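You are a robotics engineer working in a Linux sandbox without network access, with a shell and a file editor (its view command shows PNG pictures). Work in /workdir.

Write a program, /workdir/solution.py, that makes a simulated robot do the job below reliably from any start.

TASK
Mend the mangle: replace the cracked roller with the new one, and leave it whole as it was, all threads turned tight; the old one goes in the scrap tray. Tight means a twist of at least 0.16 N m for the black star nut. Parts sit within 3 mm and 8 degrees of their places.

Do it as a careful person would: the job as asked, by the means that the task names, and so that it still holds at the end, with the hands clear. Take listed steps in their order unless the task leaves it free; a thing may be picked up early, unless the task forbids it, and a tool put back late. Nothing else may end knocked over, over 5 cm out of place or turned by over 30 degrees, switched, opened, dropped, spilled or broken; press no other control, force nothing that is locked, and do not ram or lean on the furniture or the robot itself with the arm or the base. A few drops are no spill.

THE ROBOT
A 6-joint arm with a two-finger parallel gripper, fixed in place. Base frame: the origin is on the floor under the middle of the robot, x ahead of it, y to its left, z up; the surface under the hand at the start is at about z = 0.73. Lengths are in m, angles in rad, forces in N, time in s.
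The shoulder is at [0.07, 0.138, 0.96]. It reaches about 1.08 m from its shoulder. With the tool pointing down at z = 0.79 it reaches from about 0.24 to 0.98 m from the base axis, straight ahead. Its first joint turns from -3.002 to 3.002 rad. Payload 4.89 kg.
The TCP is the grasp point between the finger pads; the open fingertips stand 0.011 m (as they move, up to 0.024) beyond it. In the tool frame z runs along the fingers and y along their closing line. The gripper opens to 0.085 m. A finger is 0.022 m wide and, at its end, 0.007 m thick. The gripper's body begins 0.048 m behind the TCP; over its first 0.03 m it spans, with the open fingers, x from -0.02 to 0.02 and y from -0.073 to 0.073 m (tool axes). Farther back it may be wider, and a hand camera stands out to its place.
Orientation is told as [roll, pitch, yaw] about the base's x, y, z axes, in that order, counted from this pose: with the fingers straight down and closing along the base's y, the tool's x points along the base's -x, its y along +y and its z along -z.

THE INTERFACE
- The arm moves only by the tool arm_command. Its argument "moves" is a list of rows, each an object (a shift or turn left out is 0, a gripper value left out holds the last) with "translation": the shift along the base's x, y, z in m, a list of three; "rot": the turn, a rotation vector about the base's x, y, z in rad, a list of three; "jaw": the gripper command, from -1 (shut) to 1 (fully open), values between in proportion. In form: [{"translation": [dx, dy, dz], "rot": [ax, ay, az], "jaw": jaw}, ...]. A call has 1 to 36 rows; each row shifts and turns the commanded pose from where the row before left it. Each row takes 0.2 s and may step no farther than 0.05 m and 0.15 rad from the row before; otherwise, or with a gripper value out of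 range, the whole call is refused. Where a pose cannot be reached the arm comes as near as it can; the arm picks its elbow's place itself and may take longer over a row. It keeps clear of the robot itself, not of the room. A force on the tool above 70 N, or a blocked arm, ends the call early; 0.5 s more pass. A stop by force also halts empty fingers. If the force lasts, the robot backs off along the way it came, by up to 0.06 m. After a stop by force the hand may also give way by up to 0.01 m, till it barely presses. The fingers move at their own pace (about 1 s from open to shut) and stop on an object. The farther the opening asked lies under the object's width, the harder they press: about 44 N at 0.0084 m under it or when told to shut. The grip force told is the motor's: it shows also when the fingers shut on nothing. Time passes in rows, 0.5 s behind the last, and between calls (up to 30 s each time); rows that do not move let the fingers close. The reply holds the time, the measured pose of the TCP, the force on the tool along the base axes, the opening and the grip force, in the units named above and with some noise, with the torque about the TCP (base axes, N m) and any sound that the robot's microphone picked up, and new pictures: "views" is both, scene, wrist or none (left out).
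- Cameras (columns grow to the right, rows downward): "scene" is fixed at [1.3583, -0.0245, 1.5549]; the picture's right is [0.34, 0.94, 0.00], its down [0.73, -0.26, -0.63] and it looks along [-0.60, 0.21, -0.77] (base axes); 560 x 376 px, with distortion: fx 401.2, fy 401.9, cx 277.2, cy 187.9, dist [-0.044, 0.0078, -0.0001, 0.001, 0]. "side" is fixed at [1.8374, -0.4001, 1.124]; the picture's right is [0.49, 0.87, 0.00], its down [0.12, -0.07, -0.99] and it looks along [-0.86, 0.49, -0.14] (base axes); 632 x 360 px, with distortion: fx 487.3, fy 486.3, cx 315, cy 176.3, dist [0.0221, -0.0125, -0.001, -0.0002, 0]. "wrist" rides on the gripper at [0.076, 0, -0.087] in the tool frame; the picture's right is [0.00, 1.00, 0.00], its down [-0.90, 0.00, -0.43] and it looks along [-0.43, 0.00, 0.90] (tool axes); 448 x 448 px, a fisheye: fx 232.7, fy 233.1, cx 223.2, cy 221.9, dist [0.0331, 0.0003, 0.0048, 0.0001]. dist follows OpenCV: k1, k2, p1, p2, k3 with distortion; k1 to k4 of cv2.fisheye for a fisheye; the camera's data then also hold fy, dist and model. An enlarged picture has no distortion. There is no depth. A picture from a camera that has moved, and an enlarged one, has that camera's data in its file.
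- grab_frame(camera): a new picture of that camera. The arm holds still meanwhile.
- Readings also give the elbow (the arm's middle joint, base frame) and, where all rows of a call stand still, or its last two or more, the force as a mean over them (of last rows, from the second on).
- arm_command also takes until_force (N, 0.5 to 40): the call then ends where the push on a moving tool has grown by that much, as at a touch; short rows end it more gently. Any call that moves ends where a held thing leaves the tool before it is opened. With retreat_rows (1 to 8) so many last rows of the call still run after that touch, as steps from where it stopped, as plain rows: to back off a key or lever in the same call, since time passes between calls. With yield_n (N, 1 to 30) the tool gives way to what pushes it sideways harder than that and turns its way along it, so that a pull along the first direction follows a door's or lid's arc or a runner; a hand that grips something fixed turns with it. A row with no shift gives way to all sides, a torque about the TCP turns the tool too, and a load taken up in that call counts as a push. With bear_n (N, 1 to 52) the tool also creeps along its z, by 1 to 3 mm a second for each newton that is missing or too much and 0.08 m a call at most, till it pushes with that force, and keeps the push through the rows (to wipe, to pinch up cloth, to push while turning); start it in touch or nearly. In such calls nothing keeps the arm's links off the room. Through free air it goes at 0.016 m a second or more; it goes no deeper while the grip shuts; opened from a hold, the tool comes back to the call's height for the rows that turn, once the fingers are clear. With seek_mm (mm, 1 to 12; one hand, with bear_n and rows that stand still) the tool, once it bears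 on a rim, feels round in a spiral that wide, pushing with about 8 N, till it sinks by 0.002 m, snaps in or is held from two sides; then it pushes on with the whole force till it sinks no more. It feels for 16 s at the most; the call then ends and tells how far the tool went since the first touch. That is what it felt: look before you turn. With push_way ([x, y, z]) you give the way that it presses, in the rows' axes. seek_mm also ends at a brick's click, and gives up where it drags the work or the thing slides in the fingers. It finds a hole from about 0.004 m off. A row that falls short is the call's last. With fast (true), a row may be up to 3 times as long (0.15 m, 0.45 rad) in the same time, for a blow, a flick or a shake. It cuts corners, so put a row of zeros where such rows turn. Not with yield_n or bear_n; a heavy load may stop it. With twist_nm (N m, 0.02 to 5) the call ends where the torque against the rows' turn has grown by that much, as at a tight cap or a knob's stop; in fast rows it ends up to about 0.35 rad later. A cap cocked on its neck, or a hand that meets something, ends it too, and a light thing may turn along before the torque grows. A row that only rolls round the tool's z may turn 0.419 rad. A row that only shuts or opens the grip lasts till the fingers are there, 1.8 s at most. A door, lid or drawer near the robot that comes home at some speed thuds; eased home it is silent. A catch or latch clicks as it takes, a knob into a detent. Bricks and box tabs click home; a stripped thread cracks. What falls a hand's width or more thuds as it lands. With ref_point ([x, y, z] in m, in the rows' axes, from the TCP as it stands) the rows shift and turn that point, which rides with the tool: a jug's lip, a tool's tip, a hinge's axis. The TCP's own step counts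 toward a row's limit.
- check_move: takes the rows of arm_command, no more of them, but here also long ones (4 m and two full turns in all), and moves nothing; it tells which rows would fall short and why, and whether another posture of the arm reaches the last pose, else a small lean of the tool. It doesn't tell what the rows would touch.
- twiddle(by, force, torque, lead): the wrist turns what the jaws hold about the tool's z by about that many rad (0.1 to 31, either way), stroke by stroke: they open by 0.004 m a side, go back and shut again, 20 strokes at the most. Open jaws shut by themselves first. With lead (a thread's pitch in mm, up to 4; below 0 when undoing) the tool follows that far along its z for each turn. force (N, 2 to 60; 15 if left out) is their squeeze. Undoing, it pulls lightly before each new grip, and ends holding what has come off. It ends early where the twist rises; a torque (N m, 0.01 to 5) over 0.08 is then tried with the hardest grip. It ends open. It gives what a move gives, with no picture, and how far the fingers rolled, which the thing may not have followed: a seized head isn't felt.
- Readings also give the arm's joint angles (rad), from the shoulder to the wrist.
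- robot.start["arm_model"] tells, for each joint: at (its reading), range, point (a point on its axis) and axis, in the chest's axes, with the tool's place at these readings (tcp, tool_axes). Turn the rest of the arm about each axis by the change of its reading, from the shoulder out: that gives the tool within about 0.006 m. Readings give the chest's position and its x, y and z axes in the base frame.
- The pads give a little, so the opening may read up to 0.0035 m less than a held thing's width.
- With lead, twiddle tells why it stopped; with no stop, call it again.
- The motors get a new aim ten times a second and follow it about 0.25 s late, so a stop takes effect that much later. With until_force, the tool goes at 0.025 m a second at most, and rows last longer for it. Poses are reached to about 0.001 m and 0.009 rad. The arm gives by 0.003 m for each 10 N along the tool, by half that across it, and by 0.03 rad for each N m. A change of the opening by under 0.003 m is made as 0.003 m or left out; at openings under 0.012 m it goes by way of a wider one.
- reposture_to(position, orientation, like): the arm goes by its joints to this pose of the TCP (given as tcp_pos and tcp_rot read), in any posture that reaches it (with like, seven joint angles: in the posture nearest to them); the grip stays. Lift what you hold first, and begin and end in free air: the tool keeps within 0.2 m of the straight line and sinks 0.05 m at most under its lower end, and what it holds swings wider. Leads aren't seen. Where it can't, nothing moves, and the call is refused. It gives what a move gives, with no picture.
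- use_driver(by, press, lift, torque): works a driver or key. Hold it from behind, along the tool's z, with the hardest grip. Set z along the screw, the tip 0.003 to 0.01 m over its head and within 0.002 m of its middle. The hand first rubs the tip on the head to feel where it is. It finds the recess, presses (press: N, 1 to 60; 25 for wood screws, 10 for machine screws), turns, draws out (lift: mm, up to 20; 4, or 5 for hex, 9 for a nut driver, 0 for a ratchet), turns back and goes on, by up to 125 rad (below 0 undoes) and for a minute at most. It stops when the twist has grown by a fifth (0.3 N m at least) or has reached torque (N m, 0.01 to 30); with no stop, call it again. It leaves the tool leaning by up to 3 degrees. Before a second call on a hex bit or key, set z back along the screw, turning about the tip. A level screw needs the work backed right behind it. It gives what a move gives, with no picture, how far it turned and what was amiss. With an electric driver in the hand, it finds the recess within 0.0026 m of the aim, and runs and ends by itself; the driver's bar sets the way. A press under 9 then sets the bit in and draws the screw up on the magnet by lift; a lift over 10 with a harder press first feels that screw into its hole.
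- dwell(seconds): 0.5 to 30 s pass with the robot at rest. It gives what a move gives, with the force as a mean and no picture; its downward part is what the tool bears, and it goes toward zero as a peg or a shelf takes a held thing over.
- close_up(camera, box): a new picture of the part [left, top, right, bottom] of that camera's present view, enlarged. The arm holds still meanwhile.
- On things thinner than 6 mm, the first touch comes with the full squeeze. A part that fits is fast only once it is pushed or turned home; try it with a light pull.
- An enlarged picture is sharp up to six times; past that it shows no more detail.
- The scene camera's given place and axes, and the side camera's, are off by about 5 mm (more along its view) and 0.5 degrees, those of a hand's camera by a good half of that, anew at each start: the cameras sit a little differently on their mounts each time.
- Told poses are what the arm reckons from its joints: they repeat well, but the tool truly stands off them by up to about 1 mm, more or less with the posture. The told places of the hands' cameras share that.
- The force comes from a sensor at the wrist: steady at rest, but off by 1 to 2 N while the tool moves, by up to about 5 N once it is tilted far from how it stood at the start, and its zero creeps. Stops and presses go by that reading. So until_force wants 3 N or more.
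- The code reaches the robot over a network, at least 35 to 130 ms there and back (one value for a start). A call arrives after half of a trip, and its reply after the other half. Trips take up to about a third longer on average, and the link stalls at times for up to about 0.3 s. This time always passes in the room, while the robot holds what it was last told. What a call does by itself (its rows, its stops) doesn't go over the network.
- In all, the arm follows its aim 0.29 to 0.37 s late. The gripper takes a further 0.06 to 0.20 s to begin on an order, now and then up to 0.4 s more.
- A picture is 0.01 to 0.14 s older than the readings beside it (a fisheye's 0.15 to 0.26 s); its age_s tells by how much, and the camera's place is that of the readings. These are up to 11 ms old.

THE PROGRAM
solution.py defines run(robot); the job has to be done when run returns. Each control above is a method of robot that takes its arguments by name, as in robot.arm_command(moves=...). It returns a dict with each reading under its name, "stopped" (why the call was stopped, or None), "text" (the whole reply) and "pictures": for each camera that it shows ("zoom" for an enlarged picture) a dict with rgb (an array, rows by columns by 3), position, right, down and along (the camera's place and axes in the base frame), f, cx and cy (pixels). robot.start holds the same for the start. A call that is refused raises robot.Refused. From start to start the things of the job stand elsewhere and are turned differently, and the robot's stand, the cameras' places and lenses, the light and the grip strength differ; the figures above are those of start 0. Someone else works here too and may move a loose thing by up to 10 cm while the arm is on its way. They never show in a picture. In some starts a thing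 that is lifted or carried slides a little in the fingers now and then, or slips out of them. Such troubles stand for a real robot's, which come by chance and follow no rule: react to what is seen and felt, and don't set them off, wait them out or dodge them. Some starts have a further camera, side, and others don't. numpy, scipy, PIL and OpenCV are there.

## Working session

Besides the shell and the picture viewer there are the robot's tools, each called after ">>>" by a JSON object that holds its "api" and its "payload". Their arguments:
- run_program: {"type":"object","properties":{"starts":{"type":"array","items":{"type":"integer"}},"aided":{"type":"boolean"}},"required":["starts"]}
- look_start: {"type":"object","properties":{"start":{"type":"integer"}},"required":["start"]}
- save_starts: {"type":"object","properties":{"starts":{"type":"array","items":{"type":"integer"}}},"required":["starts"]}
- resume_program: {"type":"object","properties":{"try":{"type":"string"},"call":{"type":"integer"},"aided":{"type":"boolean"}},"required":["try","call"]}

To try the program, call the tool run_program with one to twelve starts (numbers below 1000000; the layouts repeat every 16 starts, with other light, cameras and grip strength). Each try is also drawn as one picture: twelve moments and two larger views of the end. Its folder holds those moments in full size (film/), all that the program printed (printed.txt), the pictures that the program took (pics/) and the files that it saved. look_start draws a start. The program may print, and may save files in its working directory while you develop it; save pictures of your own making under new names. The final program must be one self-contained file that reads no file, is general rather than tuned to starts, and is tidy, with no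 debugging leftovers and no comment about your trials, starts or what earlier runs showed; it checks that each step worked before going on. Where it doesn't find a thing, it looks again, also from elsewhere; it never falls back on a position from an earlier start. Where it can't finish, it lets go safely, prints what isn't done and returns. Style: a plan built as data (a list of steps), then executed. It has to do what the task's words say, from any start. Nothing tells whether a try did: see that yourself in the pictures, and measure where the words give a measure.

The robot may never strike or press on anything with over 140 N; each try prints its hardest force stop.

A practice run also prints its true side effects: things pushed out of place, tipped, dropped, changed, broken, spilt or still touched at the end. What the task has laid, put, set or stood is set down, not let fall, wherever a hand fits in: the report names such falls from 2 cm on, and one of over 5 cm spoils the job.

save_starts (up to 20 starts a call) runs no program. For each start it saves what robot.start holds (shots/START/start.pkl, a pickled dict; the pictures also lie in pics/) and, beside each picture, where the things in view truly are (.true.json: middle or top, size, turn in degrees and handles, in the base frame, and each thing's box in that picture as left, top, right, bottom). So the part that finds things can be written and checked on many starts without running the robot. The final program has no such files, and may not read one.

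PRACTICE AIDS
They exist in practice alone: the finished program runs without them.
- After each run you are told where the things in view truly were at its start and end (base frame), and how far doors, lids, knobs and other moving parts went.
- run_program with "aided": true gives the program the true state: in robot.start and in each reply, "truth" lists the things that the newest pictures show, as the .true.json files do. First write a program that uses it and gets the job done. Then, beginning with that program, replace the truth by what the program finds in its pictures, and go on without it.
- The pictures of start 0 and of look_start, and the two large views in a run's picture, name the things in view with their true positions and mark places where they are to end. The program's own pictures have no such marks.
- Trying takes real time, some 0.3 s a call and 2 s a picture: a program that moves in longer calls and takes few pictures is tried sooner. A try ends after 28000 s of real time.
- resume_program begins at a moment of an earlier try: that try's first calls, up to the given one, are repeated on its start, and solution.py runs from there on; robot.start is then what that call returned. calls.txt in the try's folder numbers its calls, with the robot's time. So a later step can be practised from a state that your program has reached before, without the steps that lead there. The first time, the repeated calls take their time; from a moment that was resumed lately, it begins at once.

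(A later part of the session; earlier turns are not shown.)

View /workdir/dev/m.png

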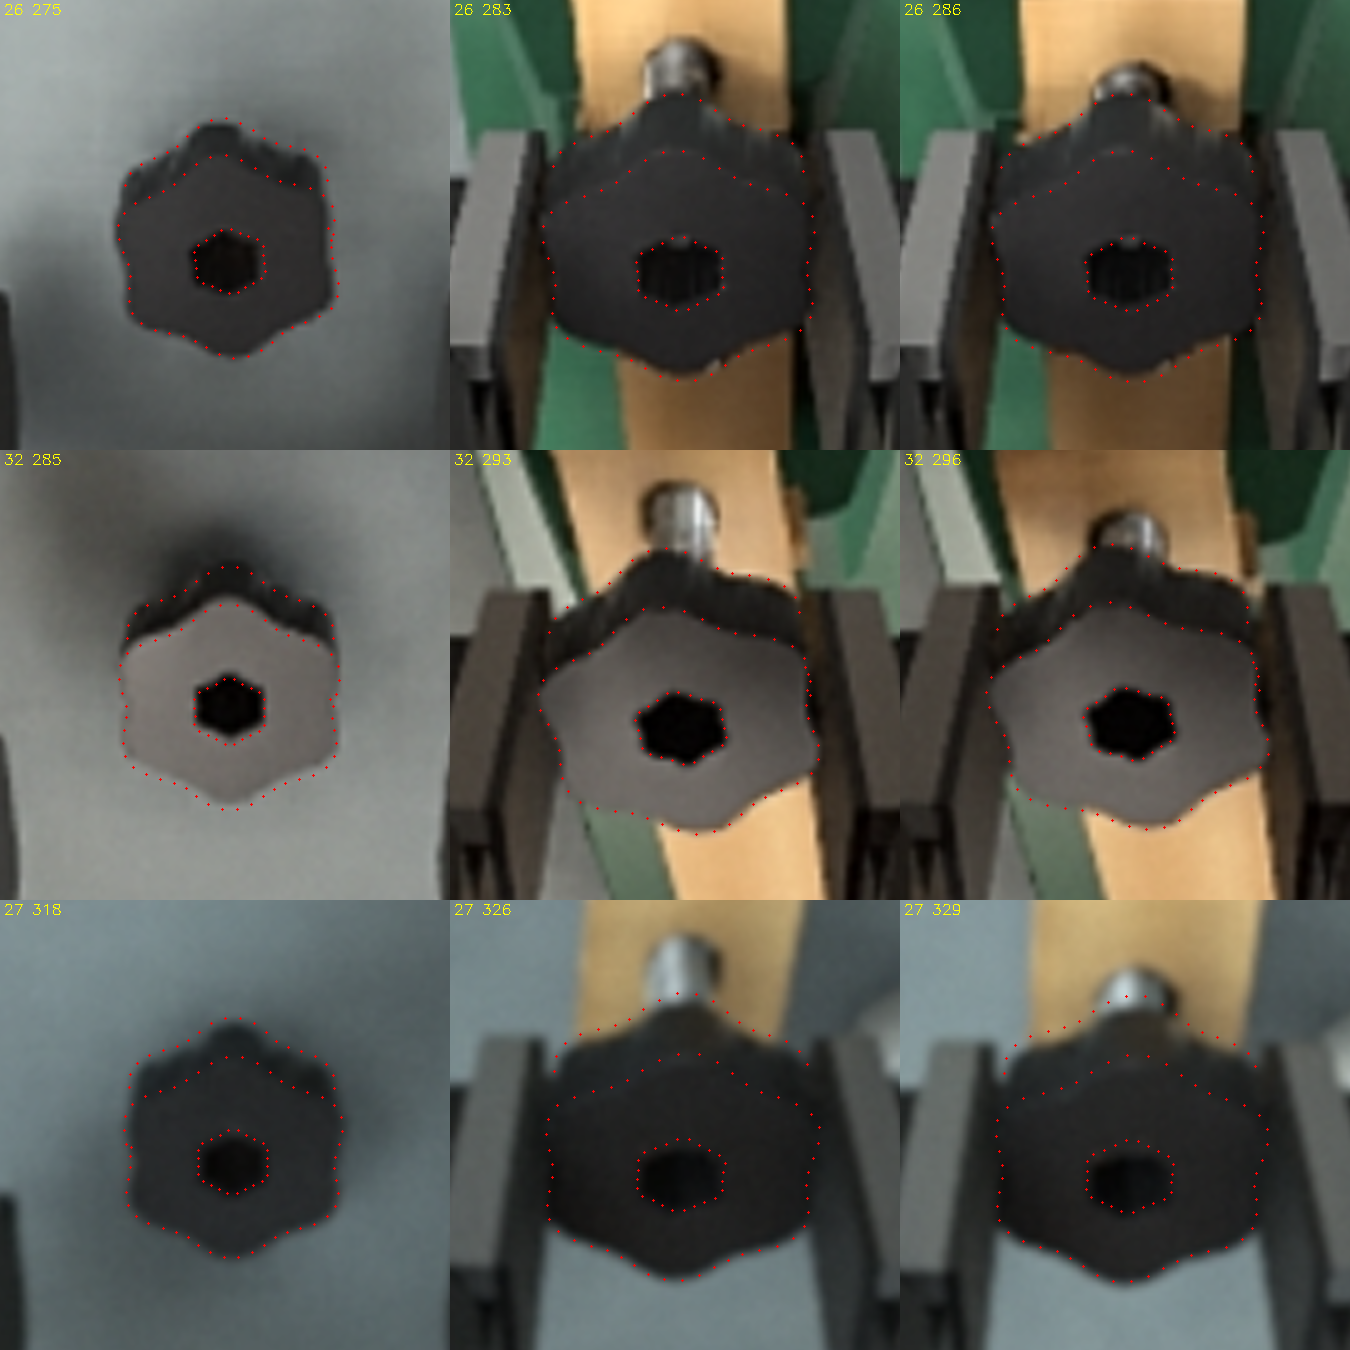

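```bash
cd /workdir; f() { cut -c1-172 | sed 's/; the commanded p.*  F/ F/; s/the force on the tool changed by as much as was asked/touch/'; }; sed -n '/fit the new roller/,/fit the first block/p' runs/017_start27/trace.txt | f | head -32; echo; sed -n '/lay the second block/,/put the cracked/p' runs/017_start33/trace.txt | f | head -14; echo; sed -n '/held thing left/,$p' runs/017_start32/trace.txt | f | head -22
```

```text
fit the new roller
  [call 207, t 423, real 672]
    #209 spot new roller ok 0.73/0.00 n1 [872.1 242.2 756.3] y3.4 l[ 0.  -0.4] ERR [ 0.1  1.2 -0.7] yaw 0.4 tilt 0 0.1s
    #211 spot new roller ok 0.70/0.00 n1 [871.9 242.4 756.8] y3.4 l[-0.   0.4] ERR [-0.1  1.4 -0.2] yaw 0.4 tilt 0 0.1s
    #217 held new roller 0.59 n1 [ -0.1   0.7 -13.9] y0.1 l[0.  0.2] moved [-0.1  0.7  0.4] ERR [1.2 0.1 0.1] yaw -0.0 tilt 1
    #217 spot mangle ok 0.55/0.00 n1 [834.5  25.  730. ] y-47.0 l[-0.  0.] ERR [ 0.2 -0.8  0. ] yaw 0.0 tilt 0 0.1s
    #219 held new roller 0.78 n19 [ 0.2  0.6 -9.7] y0.3 l[-0.  -0.5] moved [ 0.3 -0.   4.2] ERR [0.9 0.4 3. ] yaw 0.4 tilt 2
    #219 spot mangle ok 0.55/0.00 n1 [834.7  25.3 730. ] y-46.4 l[-0.  0.] ERR [ 0.3 -0.5  0. ] yaw 0.6 tilt 0 0.1s
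      #221 t449 STOP stopped in row 16: touch F[0.3, 0.2, -2.1] z0.8024
    #222 held new roller 0.78 n1 [-0.   0.7 -9.4] y0.2 l[ 0.  -0.9] moved [-0.2  0.1  0.3] ERR [0.2 0.7 3.3] yaw 0.4 tilt 2
  the new roller does not come down onto its place
    #225 held new roller 0.68 n1 [-0.1  0.6 -9.6] y0.1 l[-0.  -1.1] moved [-0.1 -0.1 -0.2] ERR [0.2 0.5 3.5] yaw -0.3 tilt 3
    #225 spot mangle ok 0.54/0.00 n1 [834.   25.3 730. ] y-46.8 l[-0.  0.] ERR [-0.3 -0.5  0. ] yaw 0.2 tilt 0 0.1s
    #227 held new roller 0.79 n1 [-0.1  0.6 -9.6] y0.3 l[-0.  -1.1] moved [ 0. -0.  0.] ERR [1.  0.1 2.6] yaw 0.4 tilt 3
    #227 spot mangle ok 0.55/0.00 n1 [834.7  25.3 730. ] y-46.5 l[-0.  0.] ERR [ 0.4 -0.5  0. ] yaw 0.5 tilt 0 0.1s
      #229 t460 STOP stopped in row 14: touch F[0.4, 0.0, -0.3] z0.8034
    #230 held new roller 0.76 n1 [ 0.1  0.5 -9.4] y0.3 l[ 0.  -1.4] moved [ 0.1 -0.1  0.2] ERR [1.1 0.2 3. ] yaw 0.4 tilt 3
  the new roller does not come down onto its place
    #234 held new roller 0.71 n1 [-0.1  0.8 -9.6] y0.3 l[-0. -1.] moved [-0.2  0.3 -0.2] ERR [ 1.2 -0.   2.1] yaw -0.2 tilt 3
      #236 t475 STOP stopped in row 16: touch F[0.2, 0.3, -1.3] z0.7581
    #237 held new roller 0.77 n1 [ 0.1  0.5 -9.7] y0.2 l[-0.  -1.1] moved [ 0.2 -0.3 -0.1] ERR [ 0.7 -0.3  2.3] yaw -0.2 tilt 2
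    #240 spot new roller ok 0.55/0.00 n1 [463.8 -85.1 747.5] y-46.2 l[1.1 1. ] ERR [0.8 0.9 2.5] yaw -0.2 tilt 0 0.1s
    #242 spot new roller ok 0.72/0.00 n1 [464.2 -85.8 747.3] y-46.3 l[1.5 1.3] ERR [1.2 0.2 2.3] yaw -0.3 tilt 0 0.1s
    #244 spot new roller ok 0.63/0.00 n1 [463.9 -85.3 747. ] y-46.2 l[1.1 0.9] ERR [0.9 0.7 2. ] yaw -0.2 tilt 0 0.1s
    #250 held new roller 0.62 n1 [  0.2   0.4 -13.3] y0.2 l[0.  0.9] moved [-0.3  0.4  0.3] ERR [0.6 1.1 0.3] yaw 0.7 tilt 3
    #250 spot mangle ok 0.50/0.00 n1 [834.1  25.  730. ] y-47.0 l[-0.  0.] ERR [-0.3 -0.8  0. ] yaw -0.0 tilt 0 0.2s
    #252 held new roller 0.65 n1 [  0.2   0.6 -12.9] y0.4 l[0.  0.7] moved [-0.   0.2  0.4] ERR [0.1 0.7 0.7] yaw 0.3 tilt 3
    #252 spot mangle ok 0.56/0.00 n1 [834.5  25.3 730. ] y-46.4 l[-0.  0.] ERR [ 0.1 -0.5  0. ] yaw 0.6 tilt 0 0.1s
      #254 t504 STOP stopped in row 15: touch F[1.4, 0.3, -1.5] z0.8036
    #255 held new roller 0.62 n1 [  0.2   0.9 -12.6] y0.6 l[0.  0.9] moved [-0.   0.3  0.3] ERR [1.2 1.5 1.1] yaw 0.9 tilt 3
    #258 spot mangle ok 0.55/0.00 n1 [835.1  25.6 730. ] y-46.4 l[-0.  0.] ERR [ 0.7 -0.3  0. ] yaw 0.6 tilt 0 0.1s
    #258 spot new roller ok 0.68/0.00 n1 [835.1  25.1 791.8] y-46.6 l[0.3 0.2] ERR [1.1 1.1 1.8] yaw 0.4 tilt 2 0.1s

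lay the second block aside
  [call 159, t 341, real 574]
    #161 spot mangle ok 0.52/0.00 n1 [ 462.8 -429.1  730. ] y6.7 l[0. 0.] ERR [-1.   1.1  0. ] yaw -0.3 tilt 0 0.1s
    #161 spot second block ok 0.70/0.00 n1 [ 557.  -420.4  812.6] y4.5 l[ 3.  -0.1] ERR [ 0.  -0.4 -0.4] yaw -2.5 tilt 10 0.1s
    #163 spot mangle ok 0.58/0.00 n1 [ 462.8 -428.8  730. ] y6.5 l[0. 0.] ERR [-1.1  1.4  0. ] yaw -0.5 tilt 0 0.0s
    #163 spot second block ok 0.52/0.00 n1 [ 557.1 -418.9  812.7] y2.2 l[ 1.  -0.1] ERR [ 0.1  1.1 -0.3] yaw -4.8 tilt 10 0.1s
      #167 t354 STOP stopped in row 4: touch F[-1.4, 0.7, 6.1] z0.8446
  the second block sticks
    #173 spot mangle ok 0.58/0.00 n1 [ 462.7 -429.4  730. ] y6.4 l[0. 0.] ERR [-1.1  1.8  0. ] yaw -0.6 tilt 0 0.1s
    #173 spot second block ok 0.80/0.00 n1 [ 555.4 -420.3  816.5] y5.5 l[ 2.1 -0.8] ERR [-1.6 -0.3  3.5] yaw -1.5 tilt 4 0.1s
    #175 spot mangle ok 0.55/0.00 n1 [ 462.8 -429.5  730. ] y6.3 l[0. 0.] ERR [-1.1  1.7  0. ] yaw -0.7 tilt 0 0.1s
    #175 spot second block ok 0.79/0.00 n1 [ 555.7 -420.5  815.3] y5.7 l[ 1.9 -0.6] ERR [-1.3 -0.5  2.3] yaw -1.3 tilt 4 0.1s
    #182 held second block 0.66 n1 [  0.2  -0.5 -26.9] y-0.3 l[ 0.2 -1.2] moved [ 0.1 -0.5 -0.2] ERR [-2.2 -1.1  2.9] yaw 0.0 tilt 3
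      #184 t380 STOP stopped in row 15: touch F[0.8, -0.1, 1.2] z0.7730

      #322 t579 STOP stopped in row 5: the held thing left the tool; the commanded pose is now the measured one thud F[-0.1, 0.5, 1.0] z0.9049
  the arm was stopped (stopped in row 5: the held thing left the tool; the commanded pose is now the measured one)
  the first nut has slipped out
    #331 spot first nut ok 0.55/0.32 n40 [629.4   1.3 737.2] y-28.6 lUP[ -0.5  -0.1 -10. ] ERR [ 0.4  0.3 -0.8] yaw -26.6 tilt 180 6.1s
    #334 spot first nut ok 0.74/0.00 n4 [628.4   1.7 737.2] y-26.4 lUP[ -0.6  -0.1 -10. ] ERR [-0.6  0.7 -0.8] yaw -24.4 tilt 180 0.1s
    #336 spot first nut ok 0.86/0.00 n4 [629.6   1.3 737.2] y-24.8 lUP[ -0.6  -0.1 -10. ] ERR [ 0.6  0.3 -0.8] yaw -22.8 tilt 180 0.1s
      #338 t616 STOP stopped in row 5: touch F[-0.6, -0.2, 0.1] z0.7762
  the fingers met something on their way to the first nut
    #343 spot first nut ok 0.71/0.00 n4 [628.    1.5 737.2] y-19.3 lUP[ -0.6  -0.1 -10. ] ERR [-1.   0.5 -0.8] yaw -17.3 tilt 180 0.1s
    #345 spot first nut ok 0.78/0.00 n4 [629.5   1.4 737.2] y-20.9 lUP[ -0.6  -0.1 -10. ] ERR [ 0.5  0.4 -0.8] yaw -18.9 tilt 180 0.1s
      #347 t628 STOP stopped in row 6: touch F[-0.8, -0.1, 2.2] z0.7764
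  the fingers met something on their way to the first nut
    #352 spot first nut ok 0.76/0.00 n4 [629.8   1.4 737.2] y-26.0 lUP[ -0.6  -0.1 -10. ] ERR [ 0.8  0.4 -0.8] yaw -24.0 tilt 180 0.1s
    #354 spot first nut ok 0.74/0.00 n4 [629.9   1.4 737.2] y-6.3 lUP[ -0.6  -0.  -10. ] ERR [ 0.9  0.4 -0.8] yaw -4.3 tilt 180 0.1s
      #356 t640 STOP stopped in row 5: touch F[-0.2, -0.2, -0.2] z0.7765
  the fingers met something on their way to the first nut
  [call 356, t 640, real 982]
  [call 358, t 643, real 986]
Not done: set the first nut on its stud; screw the first nut down; set the second nut on its stud; screw the second nut down; make sure that both nuts are tight; put the ma
  [end call 359, t 644, real 987]
```

```bash
cd /workdir; f() { cut -c1-200 | sed 's/; the commanded p.*  F/ F/; s/the force on the tool changed by as much as was asked/touch/'; }; for s in 28 29 31 33 40 39; do echo == $s; grep "draw_up\|holds " runs/017_start$s/trace.txt | sed 's/\([0-9]\.[0-9][0-9]\)[0-9]*/\1/' | f; done; echo; grep -A7 "STOP.*held thing left" runs/017_start31/trace.txt | f
```

```text
== 28
    #348 draw_up first nut -> 0.06 roll 0.03: 60
    #353 holds first nut -> True roll -0.03: 37 3 -18 -18 -24
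    #354 draw_up first nut -> 0.06 roll 0.04: 59
    #460 draw_up second nut -> 1.95 roll 1.94: 10 10 12 11 15 13 12 14 16 17 20 17 21 20 21 25 25 28 28 33 33 32 26 19 28 35 36 37 37 43 40 38 43 38 46 26 57
    #463 holds second nut -> True roll -0.01: -2 -12 -26
    #464 draw_up second nut -> 0.06 roll 0.03: 51
    #484 draw_up first nut -> 0.47 roll 0.46: 44 37 38 39 30 31 23 21 37 51
    #487 holds first nut -> True roll -0.01: 25 -16 -31
    #488 draw_up first nut -> 0.06 roll 0.03: 60
    #499 draw_up second nut -> 0.06 roll 0.04: 54
    #501 holds second nut -> True roll 0.00: 20 -21
    #502 draw_up second nut -> 0.06 roll 0.03: 55
== 29
    #362 draw_up first nut -> 0.41 roll 0.39: 34 44 38 35 32 26 28 46 56
    #365 holds first nut -> True roll -0.01: 8 -15 -26
    #366 draw_up first nut -> 0.06 roll 0.04: 64
    #459 draw_up second nut -> 1.01 roll 1.14: 22 19 18 22 21 22 24 26 27 30 31 30 31 36 37 37 35 40 45 41 46 46 45 48
    #472 holds second nut -> True roll -0.13: 8 -15 -17 -10 -15 -15 -16 -17 -8 -10 -15 -17 -21
    #473 draw_up second nut -> 0.06 roll 0.04: 48
    #484 draw_up first nut -> 0.06 roll 0.05: 58
    #491 holds first nut -> True roll -0.06: 25 -15 -19 -15 -18 -19 -22
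    #492 draw_up first nut -> 0.06 roll 0.03: 68
== 31
    #408 draw_up first nut -> 0.06 roll 0.04: 53
    #428 holds first nut -> False roll -0.23: 28 -14 0 1 1 0 2 1 3 0 -1 -1 0 0 6 0 -1 0 -1 -3
    #449 draw_up first nut -> 1.17 roll 1.16: 4 6 5 4 5 6 8 7 7 4 6 5 7 6 6 7 7 5 42 49
    #561 draw_up second nut -> 2.10 roll 2.08: 18 18 20 20 23 22 22 25 24 24 24 27 27 28 28 30 24 30 35 35 35 35 33 38 39 37 40 44 43 42 41 43 38 42 37 34 28 20 37 42 39 38 50
    #566 holds second nut -> True roll -0.04: 4 -16 -20 -17 -25
    #571 draw_up second nut -> 0.18 roll 0.16: 45 47 46 47 52
    #588 draw_up first nut -> 0.32 roll 0.31: 47 41 37 32 20 33 54
    #591 holds first nut -> True roll -0.00: 26 -14 -32
    #592 draw_up first nut -> 0.06 roll 0.03: 58
== 33
    #352 draw_up first nut -> 0.24 roll 0.21: 3 4 3 53
    #355 holds first nut -> True roll -0.01: 4 -19 -28
    #356 draw_up first nut -> 0.06 roll 0.03: 61
    #467 draw_up second nut -> 2.40 roll 2.38: 14 16 17 19 21 23 20 14 15 10 10 13 11 14 13 14 10 15 8 13 15 13 10 14 14 17 20 9 14 23 21 24 25 29 31 36 30 40 30 38 44 63
    #472 holds second nut -> True roll -0.04: 24 -12 -15 -18 -24
    #473 draw_up second nut -> 0.06 roll 0.03: 61
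    #484 draw_up first nut -> 0.06 roll 0.04: 69
    #490 holds first nut -> True roll -0.04: 12 18 -6 -10 -15 -21
    #491 draw_up first nut -> 0.06 roll 0.04: 67
== 40
    #358 draw_up first nut -> 0.35 roll 0.34: 38 34 27 20 23 46 56
    #361 holds first nut -> True roll -0.01: 4 -19 -27
    #362 draw_up first nut -> 0.06 roll 0.03: 62
    #438 draw_up second nut -> 0.45 roll 0.44: 16 18 23 24 27 27 35 50
    #440 holds second nut -> True roll -0.00: 20 -22
    #441 draw_up second nut -> 0.06 roll 0.03: 61
    #452 draw_up first nut -> 0.06 roll 0.04: 56
    #460 holds first nut -> True roll -0.07: 26 4 -18 -15 -17 -18 -20 -27
    #461 draw_up first nut -> 0.06 roll 0.04: 64
== 39
    #334 draw_up first nut -> 0.06 roll 0.05: 60
    #337 holds first nut -> True roll -0.01: 27 -16 -22
    #338 draw_up first nut -> 0.06 roll 0.03: 66
    #466 draw_up second nut -> 0.77 roll 1.49: 14 14 17 16 18 19 21 22 24 27 24 23 33 32 35 31 34 29 18 16 14 15 13 11 10 12
    #486 holds second nut -> False roll -0.24: -1 -2 -2 -2 -2 0 -1 0 -1 -1 0 -2 -1 -1 -2 -3 -3 -2 -2 -4
    #518 draw_up second nut -> 1.86 roll 1.84: 5 6 6 6 8 6 8 8 8 9 9 9 10 11 8 11 11 12 12 12 12 12 4 14 15 17 16 17 16 20 54
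    #529 draw_up first nut -> 0.06 roll 0.04: 61
    #538 holds first nut -> True roll -0.08: 32 -15 -15 -11 -12 -14 -16 -20 -24
    #539 draw_up first nut -> 0.06 roll 0.03: 63
    #550 draw_up second nut -> 0.06 roll 0.04: 63
    #570 holds second nut -> False roll -0.22: 29 3 -5 -5 -4 -4 -3 -4 -4 -4 -4 -3 -4 -3 -3 -3 -3 -5 -4 -5
    #585 draw_up second nut -> 0.84 roll 0.81: 6 8 8 8 12 12 12 13 13 14 15 16 19 68
    #596 draw_up first nut -> 0.06 roll 0.04: 69
    #603 holds first nut -> True roll -0.06: 32 6 -9 -8 -13 -18 -23
    #604 draw_up first nut -> 0.06 roll 0.03: 64
    #615 draw_up second nut -> 0.06 roll 0.04: 60
    #635 holds second nut -> False roll -0.22: 32 7 -3 -1 -2 -2 -2 -3 2 -2 -2 1 1 -3 -3 -3 -2 -4 -6 -5
    #650 draw_up second nut -> 0.84 roll 0.82: 7 7 7 9 11 12 12 14 14 13 15 15 15 59
    #661 draw_up first nut -> 0.06 roll 0.05: 63
    #670 holds first nut -> True roll -0.08: 32 -8 -12 -10 -11 -13 -16 -20 -23
    #671 draw_up first nut -> 0.06 roll 0.03: 62
    #682 draw_up second nut -> 0.06 roll 0.04: 52
    #702 holds second nut -> False roll -0.22: 33 -5 -4 -5 -5 -5 -5 -3 -5 -4 -4 -3 -4 -3 -3 -5 -7 -9 -10 -10
    #717 draw_up second nut -> 0.84 roll 0.83: 4 6 6 9 9 12 11 11 12 12 15 16 18 51
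    #728 draw_up first nut -> 0.06 roll 0.03: 69
    #736 holds first nut -> True roll -0.07: 32 4 -10 -11 -13 -15 -18 -22
    #737 draw_up first nut -> 0.06 roll 0.03: 65
    #748 draw_up second nut -> 0.06 roll 0.05: 49
    #768 holds second nut -> False roll -0.22: 30 -2 -3 -3 -2 -2 -3 -3 -1 -2 -1 -2 -2 -2 -2 -3 -4 -6 -8 -8
    #790 draw_up second nut -> 1.17 roll 1.16: 8 7 6 9 10 11 12 12 13 12 15 16 16 39 43 36 30 22 18 35 54

      #279 t526 STOP stopped in row 4: the held thing left the tool; the commanded pose is now the measured one thud F[0.4, 1.1, -0.2] z0.9055
  the arm was stopped (stopped in row 4: the held thing left the tool; the commanded pose is now the measured one)
  the first nut has slipped out
    #287 spot first nut ok 0.73/0.50 n40 [ 554.5 -669.8  736.6] y-131.1 lUP[ -0.1  -0.2 -10. ]  8.6s
    #293 spot first nut ok 0.66/0.41 n40 [ 555.7 -670.   736.4] y-0.6 lUP[ -0.1  -0.  -10. ]  2.7s
    #296 spot first nut ok 0.66/0.00 n4 [ 555.3 -670.5  736.5] y25.4 lUP[ -0.1   0.  -10. ]  0.1s
    #298 spot first nut ok 0.73/0.00 n4 [ 555.8 -670.6  736.4] y-59.5 lUP[ -0.1  -0.1 -10. ]  0.1s
    #304 held first nut 0.67 n4 [  0.3   0.1 -20.4] y-58.3 lUP[ -0.1  -0.1 -10. ] moved [ 0.3  0.1 -0. ] ERR [ 0.6  0.4 -1.7] yaw 12.8 tilt 179
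--
      #332 t659 STOP stopped in row 9: the held thing left the tool F[-0.1, -0.4, -0.6] z0.7837
  the arm was stopped (stopped in row 9: the held thing left the tool; the commanded pose is now the measured one)
  the first nut has slipped out
    #341 spot first nut ok 0.76/0.36 n40 [ 523.3 -303.7  736.8] y-20.3 l[-0.5  1.8] ERR [ 0.3  1.3 -1.2] yaw -1.3 tilt 0 6.1s
    #344 spot first nut ok 0.61/0.00 n4 [ 522.4 -303.4  736.8] y-20.9 l[-0.3  1.5] ERR [-0.6  1.6 -1.2] yaw -1.9 tilt 0 0.1s
    #346 spot first nut ok 0.77/0.00 n4 [ 522.7 -304.   736.6] y-18.0 l[0.2 1.3] ERR [-0.3  1.  -1.4] yaw 1.0 tilt 0 0.1s
    #352 held first nut 0.78 n4 [  0.6  -0.1 -19.3] y113.7 l[-0.  -0.3] moved [ 0.2 -0.1 -0.1] ERR [ 0.1  0.5 -2. ] yaw -0.5 tilt 1
    #352 spot mangle ok 0.71/0.00 n1 [ 449.7 -566.   730. ] y-85.9 l[0. 0.] ERR [-0.7  0.  -0. ] yaw 0.1 tilt 0 0.1s
```

```bash
cd /workdir && ls && ls dev && wc -l dev/p*.py
```

```text
__pycache__
dev
pics
runs
shots
solution.py
start0
build.sh
dbg.py
e1.py
e2.py
e3.py
e4.py
e5.py
e6.py
ed.py
fake.py
g1.py
g2.py
geo.py
geofit.pkl
lib0.py
m.png
m2.png
m3.png
margins.py
mk.sh
mont.py
old
p1_model.py
p2_vision.py
p3_arm.py
p4_place.py
p5_job.py
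replay.py
snaps.py
t1.py
t10.py
t11.py
t2.py
t3.py
t4.py
t5.py
t6.py
t7.py
t8.py
t9.py
tail.py
tq.py
vis.py
x_exp.py
x_exp2.py
x_exp3.py
x_lib.py
x_survey.py
x_tight.py
  290 dev/p1_model.py
  238 dev/p2_vision.py
  132 dev/p3_arm.py
  278 dev/p4_place.py
  525 dev/p5_job.py
 1463 total
```

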